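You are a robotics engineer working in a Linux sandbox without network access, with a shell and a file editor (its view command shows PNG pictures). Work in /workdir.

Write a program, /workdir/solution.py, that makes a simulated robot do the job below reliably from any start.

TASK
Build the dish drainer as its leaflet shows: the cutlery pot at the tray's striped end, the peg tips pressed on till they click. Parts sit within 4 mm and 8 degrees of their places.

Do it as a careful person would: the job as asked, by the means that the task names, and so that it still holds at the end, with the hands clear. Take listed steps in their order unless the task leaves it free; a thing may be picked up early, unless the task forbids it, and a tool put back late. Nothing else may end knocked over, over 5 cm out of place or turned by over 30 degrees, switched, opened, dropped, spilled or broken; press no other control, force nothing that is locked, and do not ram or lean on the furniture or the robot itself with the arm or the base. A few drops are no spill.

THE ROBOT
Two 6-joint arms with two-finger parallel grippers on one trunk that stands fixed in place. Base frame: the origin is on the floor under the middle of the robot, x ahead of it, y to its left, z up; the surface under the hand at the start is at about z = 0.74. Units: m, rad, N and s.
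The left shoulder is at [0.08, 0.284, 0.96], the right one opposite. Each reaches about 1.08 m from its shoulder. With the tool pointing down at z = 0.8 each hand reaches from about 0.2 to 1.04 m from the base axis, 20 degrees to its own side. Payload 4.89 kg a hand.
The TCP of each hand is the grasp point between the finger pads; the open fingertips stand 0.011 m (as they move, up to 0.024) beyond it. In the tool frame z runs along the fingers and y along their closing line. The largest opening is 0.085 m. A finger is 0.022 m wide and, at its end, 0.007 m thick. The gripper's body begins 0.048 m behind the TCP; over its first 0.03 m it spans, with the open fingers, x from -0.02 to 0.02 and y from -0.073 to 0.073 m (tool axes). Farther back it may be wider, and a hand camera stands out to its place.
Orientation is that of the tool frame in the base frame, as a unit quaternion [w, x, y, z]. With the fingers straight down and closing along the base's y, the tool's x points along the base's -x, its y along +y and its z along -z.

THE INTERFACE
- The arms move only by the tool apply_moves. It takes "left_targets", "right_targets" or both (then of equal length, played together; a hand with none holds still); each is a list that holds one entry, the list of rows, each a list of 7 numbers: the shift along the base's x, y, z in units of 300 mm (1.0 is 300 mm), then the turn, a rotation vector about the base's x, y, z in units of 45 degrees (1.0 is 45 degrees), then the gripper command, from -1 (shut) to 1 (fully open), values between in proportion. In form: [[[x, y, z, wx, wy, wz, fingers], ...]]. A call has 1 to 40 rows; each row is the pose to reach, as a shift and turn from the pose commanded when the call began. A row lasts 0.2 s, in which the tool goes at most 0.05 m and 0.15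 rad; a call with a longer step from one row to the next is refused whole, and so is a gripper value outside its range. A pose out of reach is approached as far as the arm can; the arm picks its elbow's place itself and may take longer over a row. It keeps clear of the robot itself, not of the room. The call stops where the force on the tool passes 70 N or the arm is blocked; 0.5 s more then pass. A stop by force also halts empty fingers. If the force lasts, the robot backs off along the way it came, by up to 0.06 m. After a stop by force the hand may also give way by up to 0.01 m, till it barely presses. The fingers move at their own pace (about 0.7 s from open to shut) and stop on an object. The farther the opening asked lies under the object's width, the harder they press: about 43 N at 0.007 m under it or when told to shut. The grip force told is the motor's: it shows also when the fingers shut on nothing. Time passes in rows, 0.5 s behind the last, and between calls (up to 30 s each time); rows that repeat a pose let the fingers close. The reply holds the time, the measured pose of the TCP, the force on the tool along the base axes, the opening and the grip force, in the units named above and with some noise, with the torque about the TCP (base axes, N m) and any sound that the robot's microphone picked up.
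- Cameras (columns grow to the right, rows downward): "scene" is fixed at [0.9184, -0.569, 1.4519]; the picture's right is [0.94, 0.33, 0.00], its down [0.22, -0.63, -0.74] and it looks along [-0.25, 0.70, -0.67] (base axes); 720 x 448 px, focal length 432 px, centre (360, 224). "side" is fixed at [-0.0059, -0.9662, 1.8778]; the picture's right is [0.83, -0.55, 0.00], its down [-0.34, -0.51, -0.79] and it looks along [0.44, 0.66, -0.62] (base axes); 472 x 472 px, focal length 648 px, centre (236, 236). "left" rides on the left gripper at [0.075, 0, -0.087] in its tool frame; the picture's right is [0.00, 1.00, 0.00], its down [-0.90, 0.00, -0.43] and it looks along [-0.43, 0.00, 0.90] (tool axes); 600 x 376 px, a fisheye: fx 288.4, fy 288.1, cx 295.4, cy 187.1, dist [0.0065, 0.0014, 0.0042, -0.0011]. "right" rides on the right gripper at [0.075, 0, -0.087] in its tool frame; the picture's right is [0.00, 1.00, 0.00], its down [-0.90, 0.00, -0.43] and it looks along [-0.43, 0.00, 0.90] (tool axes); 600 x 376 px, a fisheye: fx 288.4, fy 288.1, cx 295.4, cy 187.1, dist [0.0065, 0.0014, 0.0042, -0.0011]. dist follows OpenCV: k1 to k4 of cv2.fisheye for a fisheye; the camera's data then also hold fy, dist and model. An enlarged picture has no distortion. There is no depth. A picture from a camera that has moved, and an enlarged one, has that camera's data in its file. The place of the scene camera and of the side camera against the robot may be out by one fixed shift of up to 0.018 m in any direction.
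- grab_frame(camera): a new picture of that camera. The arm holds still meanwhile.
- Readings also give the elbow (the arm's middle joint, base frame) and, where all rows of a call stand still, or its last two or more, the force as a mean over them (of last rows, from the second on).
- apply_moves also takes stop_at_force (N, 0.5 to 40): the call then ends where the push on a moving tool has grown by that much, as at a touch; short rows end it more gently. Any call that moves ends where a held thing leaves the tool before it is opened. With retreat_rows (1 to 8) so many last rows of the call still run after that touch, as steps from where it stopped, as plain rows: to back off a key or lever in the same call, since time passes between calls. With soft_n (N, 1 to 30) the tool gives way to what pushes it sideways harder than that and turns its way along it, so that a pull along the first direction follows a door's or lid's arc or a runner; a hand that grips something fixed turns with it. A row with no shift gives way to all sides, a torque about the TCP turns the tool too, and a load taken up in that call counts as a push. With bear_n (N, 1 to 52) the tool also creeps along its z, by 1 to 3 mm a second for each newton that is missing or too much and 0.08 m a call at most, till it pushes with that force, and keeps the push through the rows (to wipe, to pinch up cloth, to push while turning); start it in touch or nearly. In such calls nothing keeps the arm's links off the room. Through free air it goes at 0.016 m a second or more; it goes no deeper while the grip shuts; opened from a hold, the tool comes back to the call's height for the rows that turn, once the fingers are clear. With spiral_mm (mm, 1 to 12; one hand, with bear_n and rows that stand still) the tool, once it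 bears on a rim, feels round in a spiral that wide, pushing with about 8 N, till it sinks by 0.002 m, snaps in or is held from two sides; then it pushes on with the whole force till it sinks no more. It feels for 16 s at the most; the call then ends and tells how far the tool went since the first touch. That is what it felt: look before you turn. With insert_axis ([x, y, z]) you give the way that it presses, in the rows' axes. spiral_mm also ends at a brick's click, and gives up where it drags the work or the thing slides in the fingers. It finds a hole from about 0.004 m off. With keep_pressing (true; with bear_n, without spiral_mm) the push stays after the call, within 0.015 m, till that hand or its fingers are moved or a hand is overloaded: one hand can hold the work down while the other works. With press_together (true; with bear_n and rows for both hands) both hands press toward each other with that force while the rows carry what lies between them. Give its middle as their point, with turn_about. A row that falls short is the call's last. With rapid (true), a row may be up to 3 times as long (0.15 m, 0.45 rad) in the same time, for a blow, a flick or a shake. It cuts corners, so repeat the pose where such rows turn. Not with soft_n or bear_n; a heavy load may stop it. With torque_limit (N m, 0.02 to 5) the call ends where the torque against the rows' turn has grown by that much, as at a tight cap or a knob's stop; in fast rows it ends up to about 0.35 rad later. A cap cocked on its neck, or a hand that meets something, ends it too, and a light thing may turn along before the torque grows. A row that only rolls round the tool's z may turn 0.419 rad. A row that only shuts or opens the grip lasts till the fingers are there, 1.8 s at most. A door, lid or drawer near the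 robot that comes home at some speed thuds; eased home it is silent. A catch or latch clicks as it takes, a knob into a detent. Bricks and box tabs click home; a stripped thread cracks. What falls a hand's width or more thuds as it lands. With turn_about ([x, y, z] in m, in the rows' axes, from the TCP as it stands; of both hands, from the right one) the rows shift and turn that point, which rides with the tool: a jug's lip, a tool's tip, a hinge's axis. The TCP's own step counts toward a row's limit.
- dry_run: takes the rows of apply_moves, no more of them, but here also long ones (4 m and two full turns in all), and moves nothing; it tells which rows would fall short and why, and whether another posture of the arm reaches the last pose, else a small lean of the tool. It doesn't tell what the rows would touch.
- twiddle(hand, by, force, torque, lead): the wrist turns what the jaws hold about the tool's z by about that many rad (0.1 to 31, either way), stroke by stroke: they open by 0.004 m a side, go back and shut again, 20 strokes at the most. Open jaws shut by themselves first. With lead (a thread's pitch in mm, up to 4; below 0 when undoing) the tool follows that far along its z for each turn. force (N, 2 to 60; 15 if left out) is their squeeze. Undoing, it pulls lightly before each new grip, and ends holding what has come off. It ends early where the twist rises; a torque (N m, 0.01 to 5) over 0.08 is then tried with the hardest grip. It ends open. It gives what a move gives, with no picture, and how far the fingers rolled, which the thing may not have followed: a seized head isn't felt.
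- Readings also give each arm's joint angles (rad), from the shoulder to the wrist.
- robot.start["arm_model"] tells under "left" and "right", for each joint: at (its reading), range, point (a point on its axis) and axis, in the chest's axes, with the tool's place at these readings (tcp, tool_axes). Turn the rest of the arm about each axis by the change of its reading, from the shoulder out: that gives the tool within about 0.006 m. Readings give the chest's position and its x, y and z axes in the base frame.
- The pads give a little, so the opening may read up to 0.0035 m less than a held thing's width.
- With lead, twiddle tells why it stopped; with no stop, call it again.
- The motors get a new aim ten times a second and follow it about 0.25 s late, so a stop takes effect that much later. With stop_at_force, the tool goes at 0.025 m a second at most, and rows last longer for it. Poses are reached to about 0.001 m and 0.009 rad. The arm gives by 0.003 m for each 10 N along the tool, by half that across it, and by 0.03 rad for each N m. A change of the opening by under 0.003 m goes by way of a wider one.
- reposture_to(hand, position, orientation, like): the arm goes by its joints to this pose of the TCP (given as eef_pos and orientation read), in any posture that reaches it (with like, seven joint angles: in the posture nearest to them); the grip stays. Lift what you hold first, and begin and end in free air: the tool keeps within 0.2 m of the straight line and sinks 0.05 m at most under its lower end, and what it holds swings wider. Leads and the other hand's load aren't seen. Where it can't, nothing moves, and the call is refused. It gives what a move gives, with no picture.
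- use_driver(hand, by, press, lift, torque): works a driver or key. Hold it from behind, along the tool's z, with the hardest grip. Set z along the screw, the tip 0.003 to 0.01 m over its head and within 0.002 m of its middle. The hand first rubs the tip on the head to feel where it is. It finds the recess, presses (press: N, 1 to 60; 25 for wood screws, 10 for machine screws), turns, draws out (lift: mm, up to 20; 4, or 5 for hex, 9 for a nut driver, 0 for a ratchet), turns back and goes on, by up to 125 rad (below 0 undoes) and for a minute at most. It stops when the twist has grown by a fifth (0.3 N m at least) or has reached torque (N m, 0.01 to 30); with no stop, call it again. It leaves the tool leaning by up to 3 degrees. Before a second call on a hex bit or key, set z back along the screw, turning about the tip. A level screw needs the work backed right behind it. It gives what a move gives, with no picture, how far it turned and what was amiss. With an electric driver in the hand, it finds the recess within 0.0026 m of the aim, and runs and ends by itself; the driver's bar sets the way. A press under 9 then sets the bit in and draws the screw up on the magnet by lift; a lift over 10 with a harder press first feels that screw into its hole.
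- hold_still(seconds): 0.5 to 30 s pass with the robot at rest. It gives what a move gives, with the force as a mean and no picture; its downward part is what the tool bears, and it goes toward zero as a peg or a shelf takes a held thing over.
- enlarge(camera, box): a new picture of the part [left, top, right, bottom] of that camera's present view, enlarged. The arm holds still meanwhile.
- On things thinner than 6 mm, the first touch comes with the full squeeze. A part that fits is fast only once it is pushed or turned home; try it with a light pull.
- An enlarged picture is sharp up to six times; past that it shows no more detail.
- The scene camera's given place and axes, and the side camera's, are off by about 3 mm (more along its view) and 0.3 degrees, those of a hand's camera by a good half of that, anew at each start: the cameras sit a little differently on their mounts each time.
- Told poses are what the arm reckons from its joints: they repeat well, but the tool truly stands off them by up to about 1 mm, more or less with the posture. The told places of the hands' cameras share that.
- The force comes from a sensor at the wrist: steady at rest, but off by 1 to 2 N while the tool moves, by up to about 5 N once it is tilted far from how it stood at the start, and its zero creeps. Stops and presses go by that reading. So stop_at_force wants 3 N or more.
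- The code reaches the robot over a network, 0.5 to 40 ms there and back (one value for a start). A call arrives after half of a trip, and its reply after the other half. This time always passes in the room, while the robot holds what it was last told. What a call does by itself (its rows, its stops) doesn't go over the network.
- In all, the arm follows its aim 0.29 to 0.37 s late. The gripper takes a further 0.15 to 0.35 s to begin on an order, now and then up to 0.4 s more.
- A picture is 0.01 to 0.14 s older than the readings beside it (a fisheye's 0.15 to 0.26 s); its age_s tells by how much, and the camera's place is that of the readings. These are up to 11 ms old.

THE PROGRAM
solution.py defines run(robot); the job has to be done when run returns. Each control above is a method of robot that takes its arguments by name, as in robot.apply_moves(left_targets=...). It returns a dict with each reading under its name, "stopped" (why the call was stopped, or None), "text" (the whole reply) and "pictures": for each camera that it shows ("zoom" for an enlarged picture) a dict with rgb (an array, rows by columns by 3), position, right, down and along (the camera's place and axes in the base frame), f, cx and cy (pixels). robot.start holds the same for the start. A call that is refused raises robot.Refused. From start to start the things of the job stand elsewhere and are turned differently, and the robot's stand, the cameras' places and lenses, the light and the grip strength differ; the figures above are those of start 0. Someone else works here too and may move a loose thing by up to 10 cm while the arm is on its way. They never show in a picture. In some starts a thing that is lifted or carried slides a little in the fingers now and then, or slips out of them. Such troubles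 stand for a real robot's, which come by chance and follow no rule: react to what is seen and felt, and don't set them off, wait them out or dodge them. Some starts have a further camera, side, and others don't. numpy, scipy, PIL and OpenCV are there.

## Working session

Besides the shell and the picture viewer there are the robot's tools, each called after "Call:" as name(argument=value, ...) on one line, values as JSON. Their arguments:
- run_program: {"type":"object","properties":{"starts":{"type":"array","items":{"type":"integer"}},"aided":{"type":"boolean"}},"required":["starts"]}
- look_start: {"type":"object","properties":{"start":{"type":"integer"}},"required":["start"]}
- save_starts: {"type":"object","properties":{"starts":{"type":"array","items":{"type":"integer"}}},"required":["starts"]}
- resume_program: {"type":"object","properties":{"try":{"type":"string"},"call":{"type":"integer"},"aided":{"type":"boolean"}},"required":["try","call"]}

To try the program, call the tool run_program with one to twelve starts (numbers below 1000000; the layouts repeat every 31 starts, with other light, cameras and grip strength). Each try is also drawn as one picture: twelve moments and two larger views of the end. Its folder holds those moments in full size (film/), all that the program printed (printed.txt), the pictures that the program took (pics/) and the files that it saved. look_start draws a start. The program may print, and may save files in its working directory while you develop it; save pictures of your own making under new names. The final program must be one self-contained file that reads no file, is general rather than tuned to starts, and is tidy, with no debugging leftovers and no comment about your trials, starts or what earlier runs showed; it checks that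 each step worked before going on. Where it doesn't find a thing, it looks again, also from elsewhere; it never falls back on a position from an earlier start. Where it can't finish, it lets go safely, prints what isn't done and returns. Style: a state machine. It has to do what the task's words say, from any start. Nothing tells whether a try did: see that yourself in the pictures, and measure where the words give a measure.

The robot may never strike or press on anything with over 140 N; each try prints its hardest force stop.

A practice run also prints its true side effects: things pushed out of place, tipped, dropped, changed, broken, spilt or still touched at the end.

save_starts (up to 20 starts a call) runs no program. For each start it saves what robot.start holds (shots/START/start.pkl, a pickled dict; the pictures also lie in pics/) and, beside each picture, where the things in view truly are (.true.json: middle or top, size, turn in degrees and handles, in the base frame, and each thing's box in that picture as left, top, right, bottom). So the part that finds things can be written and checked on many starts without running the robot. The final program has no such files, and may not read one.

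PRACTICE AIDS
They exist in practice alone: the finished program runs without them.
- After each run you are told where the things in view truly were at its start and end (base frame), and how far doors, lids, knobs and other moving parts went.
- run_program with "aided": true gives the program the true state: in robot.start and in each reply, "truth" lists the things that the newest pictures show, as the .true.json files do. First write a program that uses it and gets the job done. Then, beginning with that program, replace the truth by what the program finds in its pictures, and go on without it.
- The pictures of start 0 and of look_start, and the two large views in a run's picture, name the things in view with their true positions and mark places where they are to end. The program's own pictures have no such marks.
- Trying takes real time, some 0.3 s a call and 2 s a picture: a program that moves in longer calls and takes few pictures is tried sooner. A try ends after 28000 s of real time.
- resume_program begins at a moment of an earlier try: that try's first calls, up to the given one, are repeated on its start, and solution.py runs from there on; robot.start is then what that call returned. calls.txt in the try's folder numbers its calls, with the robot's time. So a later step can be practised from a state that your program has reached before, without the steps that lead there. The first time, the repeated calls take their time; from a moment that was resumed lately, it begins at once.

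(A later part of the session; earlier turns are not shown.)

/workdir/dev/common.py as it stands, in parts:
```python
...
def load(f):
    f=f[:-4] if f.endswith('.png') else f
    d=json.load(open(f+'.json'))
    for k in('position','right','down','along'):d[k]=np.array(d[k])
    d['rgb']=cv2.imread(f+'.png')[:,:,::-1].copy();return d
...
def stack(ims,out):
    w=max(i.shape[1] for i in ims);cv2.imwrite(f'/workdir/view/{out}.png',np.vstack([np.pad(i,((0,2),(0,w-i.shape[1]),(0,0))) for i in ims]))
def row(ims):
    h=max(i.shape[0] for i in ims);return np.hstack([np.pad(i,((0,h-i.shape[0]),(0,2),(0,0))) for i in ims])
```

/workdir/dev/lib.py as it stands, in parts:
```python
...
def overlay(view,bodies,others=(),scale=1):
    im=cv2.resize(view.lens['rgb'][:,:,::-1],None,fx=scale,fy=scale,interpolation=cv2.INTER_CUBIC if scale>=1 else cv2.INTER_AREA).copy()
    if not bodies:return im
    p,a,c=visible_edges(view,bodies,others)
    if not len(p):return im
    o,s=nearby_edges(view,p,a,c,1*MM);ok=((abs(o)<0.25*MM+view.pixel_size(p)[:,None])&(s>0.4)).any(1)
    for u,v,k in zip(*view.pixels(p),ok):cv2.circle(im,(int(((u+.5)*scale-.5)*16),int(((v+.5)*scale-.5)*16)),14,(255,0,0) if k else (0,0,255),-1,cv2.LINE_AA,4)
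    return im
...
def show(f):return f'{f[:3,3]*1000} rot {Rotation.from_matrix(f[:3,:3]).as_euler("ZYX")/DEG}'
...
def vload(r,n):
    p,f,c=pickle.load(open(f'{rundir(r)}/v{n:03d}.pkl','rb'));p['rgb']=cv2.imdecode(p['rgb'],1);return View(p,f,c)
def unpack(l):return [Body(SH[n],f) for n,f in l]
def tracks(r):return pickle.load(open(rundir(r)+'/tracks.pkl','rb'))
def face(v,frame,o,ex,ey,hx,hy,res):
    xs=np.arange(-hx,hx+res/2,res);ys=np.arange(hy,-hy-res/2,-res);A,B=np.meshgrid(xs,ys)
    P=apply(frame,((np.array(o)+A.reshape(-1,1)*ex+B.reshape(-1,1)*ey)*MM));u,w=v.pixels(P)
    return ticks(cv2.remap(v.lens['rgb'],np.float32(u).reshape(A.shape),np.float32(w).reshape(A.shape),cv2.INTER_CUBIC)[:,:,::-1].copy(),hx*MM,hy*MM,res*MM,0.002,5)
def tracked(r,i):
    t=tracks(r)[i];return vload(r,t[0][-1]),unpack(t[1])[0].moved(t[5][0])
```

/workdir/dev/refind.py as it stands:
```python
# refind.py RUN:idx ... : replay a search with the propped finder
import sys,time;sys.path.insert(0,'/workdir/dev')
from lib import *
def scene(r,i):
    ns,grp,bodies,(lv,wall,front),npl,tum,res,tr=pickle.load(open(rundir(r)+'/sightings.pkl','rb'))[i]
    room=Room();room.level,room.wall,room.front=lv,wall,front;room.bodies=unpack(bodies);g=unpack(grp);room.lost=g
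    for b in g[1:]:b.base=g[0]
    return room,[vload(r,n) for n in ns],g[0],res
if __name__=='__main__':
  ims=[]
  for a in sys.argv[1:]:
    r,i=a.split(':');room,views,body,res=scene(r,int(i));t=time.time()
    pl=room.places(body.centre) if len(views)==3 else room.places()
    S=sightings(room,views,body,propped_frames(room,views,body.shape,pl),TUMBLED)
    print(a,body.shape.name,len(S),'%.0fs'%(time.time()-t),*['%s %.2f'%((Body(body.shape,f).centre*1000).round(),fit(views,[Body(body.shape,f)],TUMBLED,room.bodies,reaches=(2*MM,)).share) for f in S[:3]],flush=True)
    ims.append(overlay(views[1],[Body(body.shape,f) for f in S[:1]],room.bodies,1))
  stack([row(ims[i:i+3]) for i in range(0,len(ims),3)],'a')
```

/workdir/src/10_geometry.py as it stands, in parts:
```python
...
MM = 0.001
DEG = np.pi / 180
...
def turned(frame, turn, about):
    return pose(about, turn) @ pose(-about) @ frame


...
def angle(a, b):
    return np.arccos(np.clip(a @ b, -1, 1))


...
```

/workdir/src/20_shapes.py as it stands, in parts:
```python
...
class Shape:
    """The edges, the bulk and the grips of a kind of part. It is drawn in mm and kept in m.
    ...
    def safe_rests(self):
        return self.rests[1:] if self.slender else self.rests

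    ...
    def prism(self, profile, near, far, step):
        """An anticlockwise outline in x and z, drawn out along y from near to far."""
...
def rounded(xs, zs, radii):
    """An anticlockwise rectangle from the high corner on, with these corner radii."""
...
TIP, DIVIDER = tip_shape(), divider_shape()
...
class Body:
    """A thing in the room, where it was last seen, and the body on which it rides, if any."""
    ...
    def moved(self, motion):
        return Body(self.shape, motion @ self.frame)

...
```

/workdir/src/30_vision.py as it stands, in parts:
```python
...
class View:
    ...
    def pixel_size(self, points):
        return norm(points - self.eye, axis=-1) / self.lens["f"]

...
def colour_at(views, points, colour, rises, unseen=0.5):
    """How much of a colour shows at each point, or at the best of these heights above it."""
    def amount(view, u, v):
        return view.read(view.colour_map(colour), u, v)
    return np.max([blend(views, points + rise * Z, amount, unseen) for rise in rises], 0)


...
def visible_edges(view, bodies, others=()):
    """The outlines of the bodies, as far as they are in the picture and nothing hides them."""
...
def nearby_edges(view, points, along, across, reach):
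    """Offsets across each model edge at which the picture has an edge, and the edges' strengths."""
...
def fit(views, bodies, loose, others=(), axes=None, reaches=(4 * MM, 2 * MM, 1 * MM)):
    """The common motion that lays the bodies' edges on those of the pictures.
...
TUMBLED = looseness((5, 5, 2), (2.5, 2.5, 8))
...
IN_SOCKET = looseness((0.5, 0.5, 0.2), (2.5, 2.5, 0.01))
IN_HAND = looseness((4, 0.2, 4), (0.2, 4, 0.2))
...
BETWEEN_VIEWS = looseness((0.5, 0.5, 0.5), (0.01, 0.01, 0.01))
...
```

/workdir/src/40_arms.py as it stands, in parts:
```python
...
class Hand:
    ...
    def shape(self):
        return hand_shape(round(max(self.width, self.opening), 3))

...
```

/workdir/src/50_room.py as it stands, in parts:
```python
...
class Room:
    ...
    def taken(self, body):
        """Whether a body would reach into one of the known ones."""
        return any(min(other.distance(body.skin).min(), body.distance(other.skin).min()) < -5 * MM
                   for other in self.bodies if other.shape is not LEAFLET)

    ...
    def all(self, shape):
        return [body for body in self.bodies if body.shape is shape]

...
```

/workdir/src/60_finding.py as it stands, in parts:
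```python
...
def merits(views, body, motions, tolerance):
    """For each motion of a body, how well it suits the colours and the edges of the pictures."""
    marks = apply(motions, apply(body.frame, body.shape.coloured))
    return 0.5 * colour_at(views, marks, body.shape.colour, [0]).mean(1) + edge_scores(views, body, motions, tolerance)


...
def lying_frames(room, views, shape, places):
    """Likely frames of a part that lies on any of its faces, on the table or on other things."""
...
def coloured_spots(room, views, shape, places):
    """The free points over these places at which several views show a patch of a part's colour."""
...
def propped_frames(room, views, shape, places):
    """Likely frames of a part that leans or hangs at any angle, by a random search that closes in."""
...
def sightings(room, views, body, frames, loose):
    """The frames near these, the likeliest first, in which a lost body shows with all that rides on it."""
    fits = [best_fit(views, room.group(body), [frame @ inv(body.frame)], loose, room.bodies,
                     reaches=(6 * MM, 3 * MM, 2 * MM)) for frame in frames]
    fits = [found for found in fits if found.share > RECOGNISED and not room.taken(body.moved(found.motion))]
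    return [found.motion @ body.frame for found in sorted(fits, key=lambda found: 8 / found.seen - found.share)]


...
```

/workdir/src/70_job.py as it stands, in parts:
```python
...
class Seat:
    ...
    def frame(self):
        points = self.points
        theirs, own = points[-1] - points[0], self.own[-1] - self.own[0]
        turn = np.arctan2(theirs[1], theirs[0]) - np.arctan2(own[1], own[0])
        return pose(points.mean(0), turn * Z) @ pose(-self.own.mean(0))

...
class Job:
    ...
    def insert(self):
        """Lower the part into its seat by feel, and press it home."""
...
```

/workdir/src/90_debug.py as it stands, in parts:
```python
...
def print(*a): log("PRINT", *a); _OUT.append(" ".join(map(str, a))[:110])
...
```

View /workdir/view/a.png

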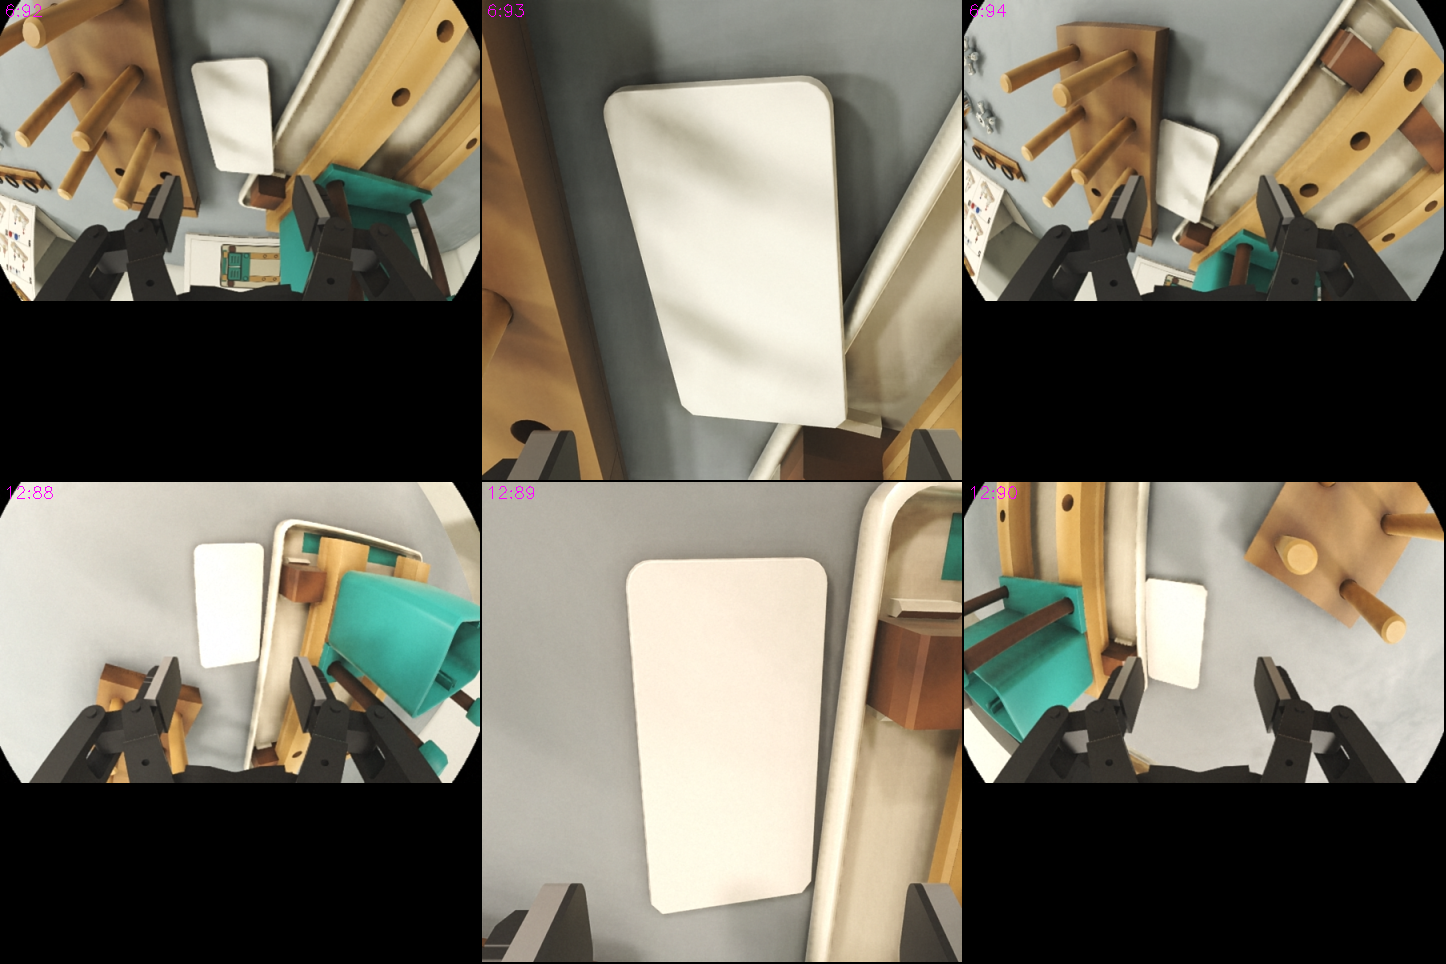

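```bash
cd /workdir; for s in 9 14; do echo "== $s"; awk '/FORCED divider/{f=1} f' runs/012_start$s/log.txt | grep "find#\|confirm#\|plan \|PRINT" | head -24 | cut -c1-150; done; python - <<'E'
import pickle
for s in(9,14):
    S=pickle.load(open(f'runs/012_start{s}/sightings.pkl','rb'))
    for i in(-1,-2):print([t for t in S[i][-1] if 'divider' in t['name']])
for s in(1,2,5,7,8,10,20):
    T=pickle.load(open(f'runs/012_start{s}/tracks.pkl','rb'))
    print(s,[t for x in T[-8:] for t in x[-1] if 'divider' in t['name']][-1:])
E
```

```text
== 9
PRINT FORCED divider 21
PRINT Setback in carry: the divider has slipped out of the fingers.
   find#10 v112 divider 0 [] 11.0s
   confirm#73 v115 divider starts 1 share 0.27 n53 [519.4  74.6 740.6] r[164.2  -0.2   0.1]
   confirm#74 v118 divider starts 1 share 0.42 n130 [518.6  70.8 785.2] r[170.5   1.4   0.6]
   confirm#75 v121 divider starts 1 share 0.05 n344 [ 945.4 -134.2  752. ] r[87.4  2.2  6.4]
PRINT Setback in confirm: the divider does not show.
   find#11 v127 divider 17 [1098.3 -582.4  743.8] r[172.7  -3.2  95. ] 5.3s
   confirm#76 v130 divider starts 3 share 0.54 n421 [1108.2 -587.2  735.2] r[178.5   0.9  92.2]
   confirm#77 v133 divider starts 1 share 0.11 n101 [517.8  72.4 740.6] r[169.9  -0.2   0.1]
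   confirm#78 v136 divider starts 1 share 0.30 n140 [511.8  75.2 779.8] r[171.4  -3.6  -1.6]
   confirm#79 v139 divider starts 1 share 0.02 n331 [ 946.9 -131.3  748.5] r[88.7 -0.3  5.6]
   confirm#80 v142 divider starts 2 share 0.64 n294 [1063.   109.2  761.1] r[-99.9  -3.5 -27.4]
   confirm#81 v145 divider starts 3 share 0.51 n421 [1102.1 -624.9  745.1] r[179.7  -1.1  90.4]
   confirm#82 v148 divider starts 3 share 0.72 n291 [757.6 626.3 763.3] r[-170.2  -14.1  -35. ]
   confirm#83 v151 divider starts 1 share 0.49 n348 [771.1 579.9 833.7] r[  30.1   33.7 -136. ]
PRINT Setback in confirm: the divider does not show.
   find#12 v154 divider 0 [] 3.1s
   confirm#84 v157 divider starts 1 share 0.30 n108 [513.7  73.9 740.6] r[168.1  -0.2   0.1]
   confirm#85 v160 divider starts 1 share 0.32 n101 [514.4  70.3 786.1] r[171.9  -1.2   1.5]
   confirm#86 v163 divider starts 1 share 0.03 n323 [ 949.8 -129.4  745.4] r[90.  -1.5  1.9]
PRINT Setback in confirm: the divider does not show.
   find#13 v169 divider 4 [888.  605.8 775.1] r[104.3  45.4 100.9] 5.3s
   confirm#87 v172 divider starts 1 share 0.44 n298 [889.2 609.9 776.6] r[108.1  53.9 104.8]
== 14
PRINT FORCED divider 11
PRINT Setback in carry: the divider has slipped out of the fingers.
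   find#14 v124 divider 6 [ 811.7 -112.9  749.9] r[-88.8  16.3  88.3] 4.0s
   confirm#71 v127 divider starts 6 share 0.93 n348 [ 714.2 -115.4  752.2] r[ 91.1 -15.3  91.8]
   plan divider right cost 13.9 grip [ 0.  0. 10.] tilt 38 set_aside 14.9s goal [ 607.5 -177.6  746.3] r[30.  0. 90.]
PRINT Setback in grasp: the fingers did not get the divider.
   plan divider right cost 14.1 grip [ 0.  0. 10.] tilt 30 set_aside 14.6s goal [ 583.  -220.   746.3] r[90.  0. 90.]
PRINT Setback in grasp: the fingers did not get the divider.
   plan divider right cost 17.4 grip [ 0.  0. 10.] tilt 39 set_aside 14.1s goal [ 656.5 -177.6  746.3] r[-30.   0.  90.]
PRINT Setback in approach: the divider is not where it should be.
   find#15 v136 divider 0 [] 4.9s
PRINT Setback in confirm: the divider does not show.
   find#16 v142 divider 3 [1069.5   72.7  762.5] r[-100.6   -1.6  -25.3] 14.4s
   confirm#75 v145 divider starts 2 share 0.49 n346 [1061.2   74.   766.7] r[78.1 10.  30.4]
   confirm#76 v148 divider starts 1 share 0.13 n331 [ 716.1 -111.5  755.7] r[ 85.8 -15.   96.7]
   confirm#77 v151 divider starts 1 share 0.25 n382 [ 766.6 -115.6  727.4] r[170.   -6.2 -21.7]
PRINT Setback in confirm: the divider does not show.
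   find#17 v154 divider 0 [] 3.0s
PRINT Setback in confirm: the divider does not show.
   find#18 v160 divider 9 [1090.8 -561.3  733.9] r[73.6  5.8 88.4] 7.7s
   confirm#78 v163 divider starts 5 share 0.38 n419 [1210.5 -594.1  738.4] r[-104.1    6.6   83.6]
   confirm#79 v166 divider starts 1 share 0.11 n306 [ 718.4 -112.6  751.5] r[ 87.  -15.1  93.1]
   confirm#80 v169 divider starts 2 share 0.54 n434 [1108.5 -542.1  737.7] r[-5.8  3.  82.3]
   confirm#81 v172 divider starts 2 share 0.22 n448 [1156.  -616.8  735.9] r[126.3  -1.6  23.6]
[{'name': 'pot divider', 'centre': [0.675, 0.051, 0.786], 'size': [0.05, 0.004, 0.098], 'yaw': 172.0, 'tilt': 116, 'foot_top_z': [0.742, 0.83]}]
[{'name': 'pot divider', 'centre': [0.675, 0.051, 0.786], 'size': [0.05, 0.004, 0.098], 'yaw': 172.0, 'tilt': 116, 'foot_top_z': [0.742, 0.83]}]
[{'name': 'pot divider', 'centre': [0.778, -0.099, 0.75], 'size': [0.05, 0.004, 0.098], 'yaw': -102.0, 'tilt': 85, 'foot_top_z': [0.74, 0.761]}]
[{'name': 'pot divider', 'centre': [0.778, -0.099, 0.75], 'size': [0.05, 0.004, 0.098], 'yaw': -102.0, 'tilt': 85, 'foot_top_z': [0.74, 0.761]}]
1 [{'name': 'pot divider', 'centre': [0.643, 0.173, 0.837], 'size': [0.05, 0.004, 0.098], 'yaw': -174.0, 'tilt': 180, 'foot_top_z': [0.788, 0.886]}]
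2 [{'name': 'pot divider', 'centre': [0.611, -0.045, 0.837], 'size': [0.05, 0.004, 0.098], 'yaw': 89.0, 'tilt': 0, 'foot_top_z': [0.788, 0.886]}]
5 [{'name': 'pot divider', 'centre': [0.776, 0.005, 0.837], 'size': [0.05, 0.004, 0.098], 'yaw': -10.0, 'tilt': 0, 'foot_top_z': [0.788, 0.886]}]
7 [{'name': 'pot divider', 'centre': [0.602, -0.066, 0.837], 'size': [0.05, 0.004, 0.098], 'yaw': -102.0, 'tilt': 0, 'foot_top_z': [0.788, 0.886]}]
8 [{'name': 'pot divider', 'centre': [0.713, 0.11, 0.837], 'size': [0.05, 0.004, 0.098], 'yaw': 21.0, 'tilt': 180, 'foot_top_z': [0.788, 0.886]}]
10 [{'name': 'pot divider', 'centre': [0.618, -0.062, 0.837], 'size': [0.05, 0.004, 0.098], 'yaw': -95.0, 'tilt': 180, 'foot_top_z': [0.788, 0.886]}]
20 [{'name': 'pot divider', 'centre': [0.532, -0.007, 0.837], 'size': [0.05, 0.004, 0.098], 'yaw': 11.0, 'tilt': 0, 'foot_top_z': [0.788, 0.886]}]
```

```bash
cd /workdir && export OMP_NUM_THREADS=1 && cat > /tmp/w.py <<'E'
import sys;sys.path.insert(0,'/workdir/dev')
from lib import *
ims=[]
for r,i in(('12',62),('6',62)):
    v,b=tracked(r,i);s=np.sign(b.frame[2,1])
    for z in(6,92):
        for x in(-19,19):
            ims.append(face(v,b.frame,(x,2*s,z),X,Z,9,9,0.08))
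im2=[overlay(vload(r,n),[],(),1) for r,n in[('9',110),('9',111),('9',112),('14',134),('14',135),('14',136)]]
stack([row(ims),row(im2[:3]),row(im2[3:])],'a')
E
python /tmp/w.py
```

```text
(no output)
```

View /workdir/view/a.png

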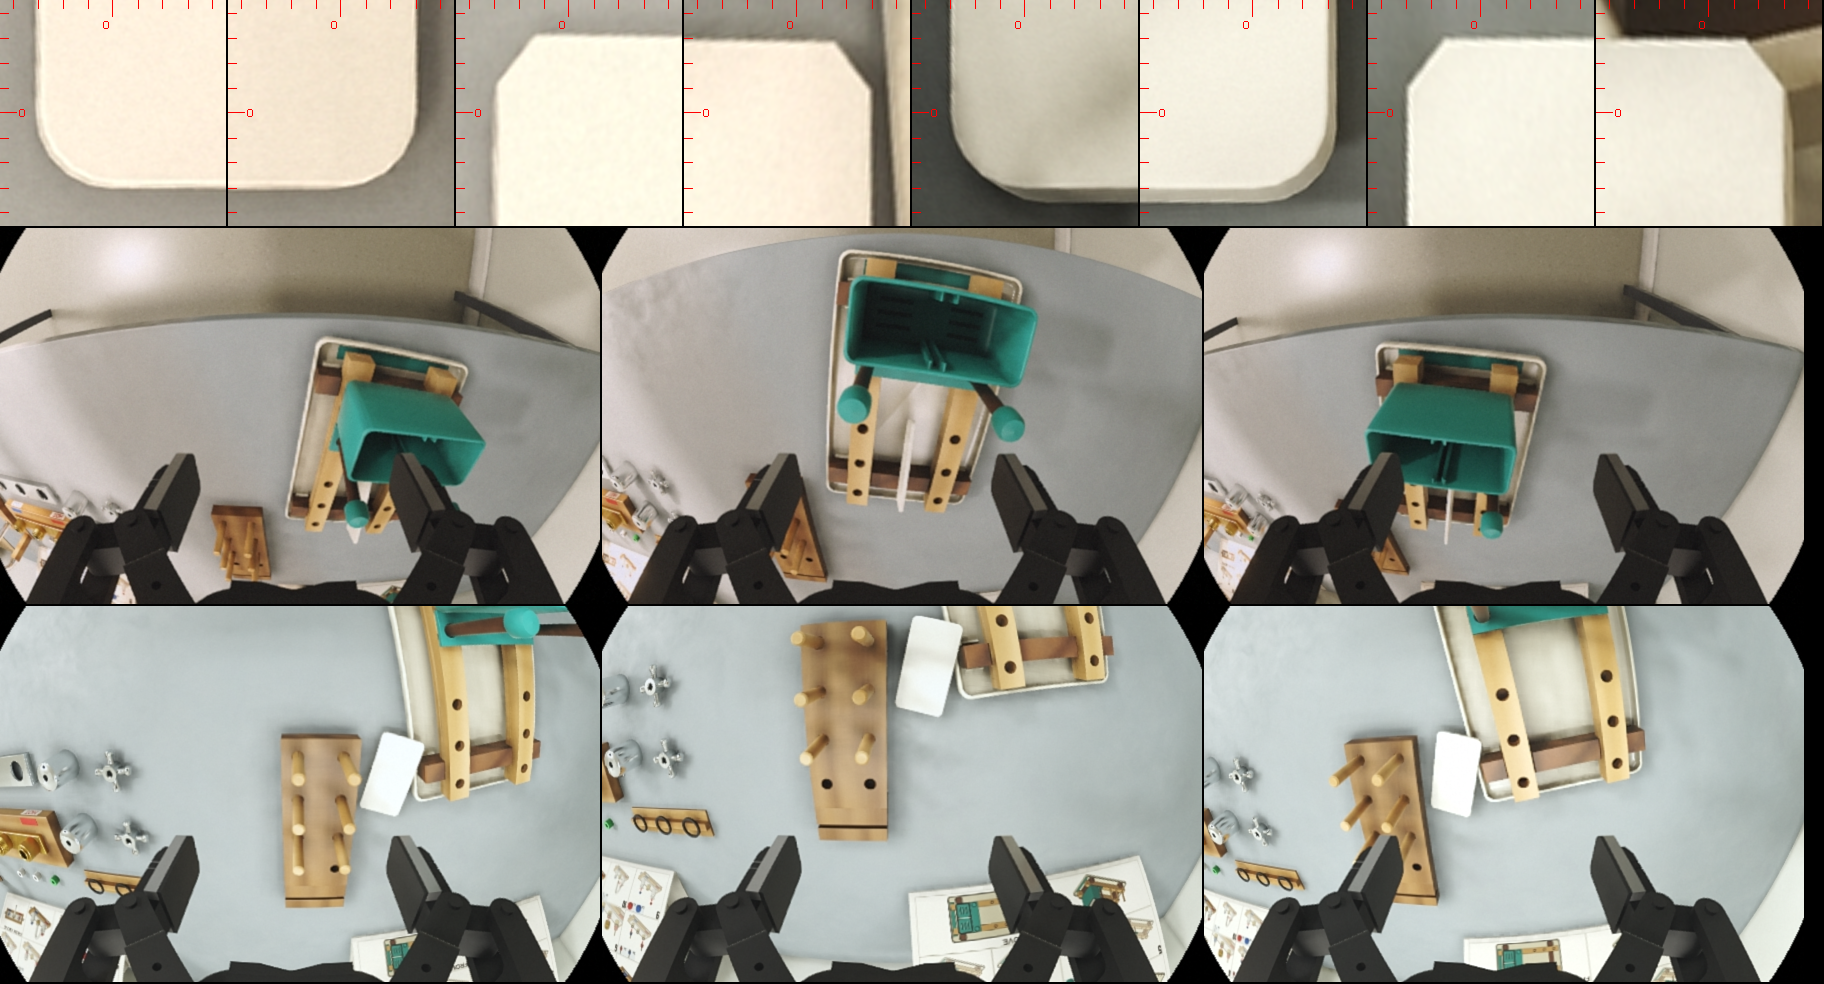

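```bash
cd /workdir && export OMP_NUM_THREADS=1 && cat > /tmp/w.py <<'E'
import sys;sys.path.insert(0,'/workdir/dev')
from refind import *
for a,c in [('14:15',(778,-99,750))]:
    r,i=a.split(':');room,views,body,res=scene(r,int(i));c=np.array(c)*MM;shape=body.shape
    places=room.places(body.centre)
    sp=coloured_spots(room,views,shape,places);print(len(sp),(norm(sp-c,axis=1)<0.01).sum(),[colour_at([v],c[None],'white',[0]) for v in views])
    for F in(lying_frames(room,views,shape,places),propped_frames(room,views,shape,places)[::2]):
      print(len(F))
      for f in F:
        b=Body(shape,f);ft=fit(views,[b],TUMBLED,room.bodies,reaches=(6*MM,3*MM,2*MM))
        if norm(b.centre-c)<0.04:print((b.centre*1000).round(),f[:3,1].round(2),f[:3,2].round(2),np.array([merits([v],Body(shape,shape.safe_rests[0]),(f@inv(shape.safe_rests[0]))[None],3*MM)[0] for v in views]),'%.2f %d'%(ft.share,ft.seen),room.taken(b.moved(ft.motion)))
E
python /tmp/w.py
```

```text
1180 16 [array([1.]), array([1.]), array([0.99])]
48
[ 788. -112.  784.] [ 0.22  0.87 -0.43] [0.11 0.42 0.9 ] [0.27 0.51 0.44] 0.22 349 True
[ 788. -112.  784.] [-0.11 -0.89  0.43] [0.05 0.43 0.9 ] [0.27 0.45 0.45] 0.23 345 False
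[ 788. -112.  784.] [-0.22  0.87  0.43] [ 0.11 -0.42  0.9 ] [0.33 0.3  0.13] 0.17 367 False
[ 780. -100.  766.] [ 0.43 -0.05  0.9 ] [ 0.9  -0.11 -0.43] [0.73 1.11 0.91] 0.97 352 True
[ 780. -100.  766.] [ 0.43 -0.05  0.9 ] [-0.9   0.11  0.43] [0.72 1.1  0.9 ] 0.97 352 True
[ 776. -104.  766.] [-0.05 -0.43  0.9 ] [-0.99  0.12  0.  ] [0.94 0.85 0.45] 0.99 373 True
[ 776. -104.  766.] [-0.05 -0.43  0.9 ] [ 0.99 -0.12  0.  ] [0.95 0.83 0.44] 0.99 373 True
[ 788. -104.  763.] [ 0.43 -0.    0.9 ] [-0.9   0.    0.43] [0.9  0.77 0.7 ] 0.58 396 True
[772. -96. 769.] [-0.   -0.43  0.9 ] [1. 0. 0.] [0.68 0.7  0.84] 0.99 373 True
[772. -96. 769.] [ 0.   -0.43  0.9 ] [-1.  0.  0.] [0.67 0.7  0.84] 0.99 373 True
[ 768. -100.  769.] [-0.1  -0.42  0.9 ] [-0.97  0.24  0.  ] [0.74 0.72 0.69] 0.99 373 True
[ 768. -100.  769.] [-0.1  -0.42  0.9 ] [ 0.97 -0.24  0.  ] [0.74 0.71 0.68] 0.99 373 True
[ 776. -104.  751.] [ 0.05 -0.43  0.9 ] [-0.99 -0.12  0.  ] [0.74 0.66 0.8 ] 0.97 352 True
[ 776. -104.  751.] [ 0.05 -0.43  0.9 ] [0.99 0.12 0.  ] [0.74 0.66 0.8 ] 0.97 352 True
[780. -96. 766.] [ 0.4  -0.15  0.9 ] [-0.84  0.32  0.43] [0.54 0.78 0.83] 0.55 412 False
[784. -96. 763.] [ 0.4  -0.15  0.9 ] [ 0.84 -0.32 -0.43] [0.56 0.78 0.85] 0.53 396 False
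[ 780. -104.  747.] [0. 0. 1.] [-0.99 -0.12  0.  ] [0.69 0.67 0.67] 0.27 308 False
[ 784. -108.  763.] [ 0.42 -0.1   0.9 ] [-0.88  0.22  0.43] [0.73 0.62 0.63] 0.69 404 True
[764. -96. 772.] [ 0.65 -0.16  0.74] [-0.72  0.18  0.67] [0.5  0.64 0.78] 0.40 387 False
[764. -96. 772.] [ 0.65 -0.16  0.74] [ 0.72 -0.18 -0.67] [0.47 0.63 0.79] 0.40 387 False
[ 780. -100.  766.] [ 0.05 -0.43  0.9 ] [-0.99 -0.12  0.  ] [0.56 0.65 0.47] 0.79 347 True
[ 780. -100.  766.] [ 0.05 -0.43  0.9 ] [0.99 0.12 0.  ] [0.56 0.65 0.47] 0.79 347 True
[ 776. -104.  751.] [0.16 0.04 0.99] [ 0.96  0.24 -0.16] [0.66 0.54 0.62] 0.26 291 False
[ 780. -112.  751.] [ 0.   -0.43  0.9 ] [-1.  0.  0.] [0.61 0.49 0.59] 0.23 393 False
[752. -96. 769.] [-0.05 -0.43  0.9 ] [-0.99  0.12  0.  ] [0.5  0.76 0.57] 0.37 291 True
[776. -92. 769.] [0.43 0.   0.9 ] [ 0.9   0.   -0.43] [0.38 0.6  0.75] 0.27 408 False
[748. -96. 769.] [-0.05 -0.43  0.9 ] [ 0.99 -0.12  0.  ] [0.57 0.72 0.5 ] 0.38 309 False
12
[778. -98. 753.] [ 0.01 -0.32  0.95] [-0.98  0.18  0.07] [1.21 1.25 1.26] 1.00 348 True
[ 751. -117.  751.] [-0.05 -0.19  0.98] [0.17 0.97 0.19] [0.51 0.51 0.44] 0.45 266 True
[778. -98. 751.] [ 0.04 -0.21  0.98] [ 0.98 -0.19 -0.08] [1.26 1.27 1.27] 0.99 348 True
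[ 792. -121.  770.] [-0.2  -0.97  0.16] [ 0.96 -0.22 -0.14] [0.64 0.68 1.07] 0.27 418 False
[ 796. -122.  773.] [-0.19 -0.97  0.17] [ 0.96 -0.22 -0.16] [0.62 0.67 1.06] 0.27 413 False
```

```bash
cd /workdir && export OMP_NUM_THREADS=1 && cat > /tmp/w.py <<'E'
import sys;sys.path.insert(0,'/workdir/dev')
from refind import *
room,views,body,res=scene('14',15)
for o in room.bodies:print(o.shape.name,show(o.frame))
E
python /tmp/w.py | grep -v short; grep -n "tray(" runs/012_start14/log.txt | tail -4 | cut -c1-170; python - <<'E'
import pickle
T=pickle.load(open(f'/workdir/runs/012_start14/tracks.pkl','rb'))
for i in range(64,76):print(i,[(t['centre'],t['yaw']) for t in T[i][-1] if 'tray' in t['name']])
E
```

```text
leaflet [1064.  100.  740.] rot [6. 0. 0.]
peg block [ 852.2  -181.35  740.48] rot [ 0.06 -0.    0.  ]
long peg [603.59 -71.39 767.21] rot [ 0.07  0.05 -0.16]
tip [588.51  26.87 881.19] rot [ 0.13 -0.   -0.  ]
tip [603.09 -71.52 881.16] rot [ 0.18 -0.    0.  ]
tray [640.96 -14.88 741.31] rot [-171.21    0.     -0.  ]
rail [648.12 -64.47 757.22] rot [-170.76    0.     -0.  ]
rail [632.9   34.81 757.27] rot [-170.92    0.     -0.  ]
bearer [537.26 -31.82 745.31] rot [-81.37   0.     0.  ]
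bearer [743.82   2.14 745.23] rot [-81.5   0.    0. ]
long peg [588.82  27.06 767.25] rot [-0.04  0.11  0.01]
pot [550.47 -28.88 782.79] rot [-172.    0.    0.]
374:   track#59 v110 tray(6) share 0.95 n829 d[-0.1 -0.4  0.2] t[ 0.  -0.  -0.1] -> [641.  -15.  741.6] r[-171.3    0.    -0. ]
385:   track#61 v112 tray(6) share 0.80 n788 d[-0.1 -0.2 -0.1] t[-0.  -0.   0.1] -> [640.9 -15.2 741.4] r[-171.2    0.    -0. ]
402:   track#65 v117 tray(6) share 0.84 n784 d[ 0.2 -0.3 -0.1] t[-0.  -0.  -0.2] -> [641.1 -15.5 741.3] r[-171.4    0.    -0. ]
413:   track#67 v119 tray(6) share 0.96 n717 d[-0.1  0.6 -0. ] t[-0.  -0.   0.2] -> [641.  -14.9 741.3] r[-171.2    0.    -0. ]
64 [([0.64, -0.015, 0.747], -171.0)]
65 [([0.64, -0.015, 0.747], -171.0)]
66 [([0.64, -0.015, 0.747], -171.0)]
67 [([0.64, -0.015, 0.747], -171.0)]
68 [([0.64, -0.015, 0.747], -171.0)]
69 [([0.64, -0.015, 0.747], -171.0)]
70 [([0.64, -0.015, 0.747], -171.0)]
71 [([0.64, -0.015, 0.747], -171.0)]
72 [([0.64, -0.015, 0.747], -171.0)]
73 [([0.64, -0.015, 0.747], -171.0)]
74 [([0.645, -0.004, 0.747], -167.0)]
75 [([0.645, -0.004, 0.747], -167.0)]
```

```bash
cd /workdir && export OMP_NUM_THREADS=1 && cat > /tmp/w.py <<'E'
import sys;sys.path.insert(0,'/workdir/dev')
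from lib import *
prof=rounded((-25,25),(0,98),(6,6,0,0))[:8]+[(-25,4),(-22,0),(22,0),(25,4)]
def corner(x,z):
    s=Shape('c');s.prism(prof,-2,2,0.6);s.boxes,s.skin=DIVIDER.boxes,DIVIDER.skin
    s.edges=s.edges[(abs(s.edges[:,[0,2]]/MM-(x,z))<10).all(1)];s.edges[:,13]=0
    return s
C=[corner(x,z) for x in(-25,25) for z in(0,98)]
flip=turned(np.eye(4),np.pi*Y,DIVIDER.centre)
def misfit(v,f,others):
    t=0
    for c in C:
        b=Body(c,f);r=fit([v],[b],BETWEEN_VIEWS,others,reaches=(1.5*MM,1*MM));b=b.moved(r.motion)
        p,a,ac=visible_edges(v,[b],others)
        if len(p)<25:yield np.nan;continue
        o,s=nearby_edges(v,p,a,ac,1*MM)
        yield np.minimum(np.where(s>0.4,abs(o),1).min(1)/MM,0.6).mean()
ims=[]
for r in sorted(glob.glob('runs/01[12]_*')):
    r=r[5:];T=tracks(r);n=0
    for i,t in enumerate(T):
        if t[1][0][0]!='divider' or not t[5] or t[5][1]<0.85 or t[5][2]<200:continue
        v,b=tracked(r,i);others=unpack(t[2])
        if abs(b.frame[2,2])>0.99 and np.allclose(t[3],IN_SOCKET):continue
        n+=1
        if n>7:break
        d=np.array(list(misfit(v,b.frame@flip,others)))[[3,2,1,0]]-np.array(list(misfit(v,b.frame,others)))
        tr=[x for x in t[-1] if 'divider' in x['name']];tilt=angle(b.frame[:3,2],Z)/DEG
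        lab=tr and (0 if abs(tr[0].get('tilt',0)-90)<3 else int(np.sign((tilt-90)*(tr[0].get('tilt',0)-90))))
        print(r,i,len(t[0]),'hand' if np.allclose(t[3],IN_HAND) else '    ','px%.2f'%(v.pixel_size(b.centre)*1000),d,'%.2f'%np.nansum(d),lab,'WRONG' if lab and lab*np.nansum(d)<0 else '')
E
python /tmp/w.py
```

```text
011_start12 69 3      px0.24 [0.1  0.06 0.1  0.06] 0.32 0 
011_start20 73 3      px0.26 [-0.04 -0.13 -0.05 -0.08] -0.31 -1 
011_start20 74 2      px0.21 [-0.02 -0.1  -0.02 -0.1 ] -0.25 -1 
011_start20 76 2      px0.21 [-0.06 -0.11 -0.04 -0.11] -0.33 0 
011_start20 77 2      px0.15 [ 0.04 -0.08 -0.02 -0.07] -0.14 0 
012_start1 65 3      px0.25 [0.08 0.08 0.11 0.06] 0.33 0 
012_start1 69 2      px0.15 [0.08 0.03 0.11 0.03] 0.25 0 
012_start10 61 3      px0.27 [ 0.05 -0.18 -0.08 -0.12] -0.33 0 
012_start10 64 3      px0.29 [ 0.14  0.15  0.1  -0.05] 0.34 0 
012_start10 65 2      px0.20 [0.13 0.06 0.13 0.07] 0.38 0 
012_start10 67 2      px0.20 [0.12 0.07 0.08 0.08] 0.34 0 
012_start10 68 2      px0.16 [0.09 0.04 0.05 0.04] 0.22 0 
012_start12 61 3      px0.25 [-0.15 -0.12 -0.05   nan] -0.32 0 
012_start12 62 2      px0.22 [-0.08 -0.1  -0.11 -0.11] -0.40 0 
012_start12 121 2      px0.24 [-0.06 -0.1  -0.08   nan] -0.24 0 
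012_start12 124 2      px0.25 [0.09 0.13  nan  nan] 0.22 0 
012_start14 71 3      px0.24 [-0.04 -0.09 -0.   -0.07] -0.21 0 
012_start14 91 3      px0.28 [-0.02 -0.11   nan -0.07] -0.21 -1 
012_start14 92 2      px0.19 [-0.09 -0.09 -0.03 -0.1 ] -0.31 -1 
012_start2 65 3      px0.26 [ nan 0.11  nan  nan] 0.11 0 
012_start2 69 2      px0.22 [-0.06 -0.11 -0.05 -0.11] -0.33 0 
012_start20 65 3      px0.24 [-0.05 -0.1  -0.06 -0.11] -0.32 0 
012_start20 66 2      px0.20 [-0.13 -0.1  -0.05 -0.09] -0.38 0 
012_start20 68 2      px0.20 [-0.05 -0.11 -0.03 -0.11] -0.31 0 
012_start20 69 2      px0.15 [-0.05 -0.06 -0.03 -0.06] -0.21 0 
012_start6 61 3      px0.25 [-0.15 -0.12 -0.04 -0.06] -0.37 -1 
012_start6 62 2      px0.20 [-0.11 -0.1  -0.09 -0.08] -0.38 -1 
012_start6 64 3      px0.26 [0.06 0.05  nan 0.12] 0.23 1 
012_start6 65 3      px0.26 [0.08 0.06  nan 0.07] 0.21 1 
012_start6 108 3      px0.25 [-0.06 -0.1  -0.1    nan] -0.26 -1 
012_start6 109 3      px0.28 [-0.04 -0.05 -0.05 -0.07] -0.20 -1 
012_start6 110 2      px0.19 [-0.02   nan -0.06 -0.06] -0.14 -1 
012_start8 72 2      px0.22 [-0.07  0.01 -0.07 -0.14] -0.28 0 
```

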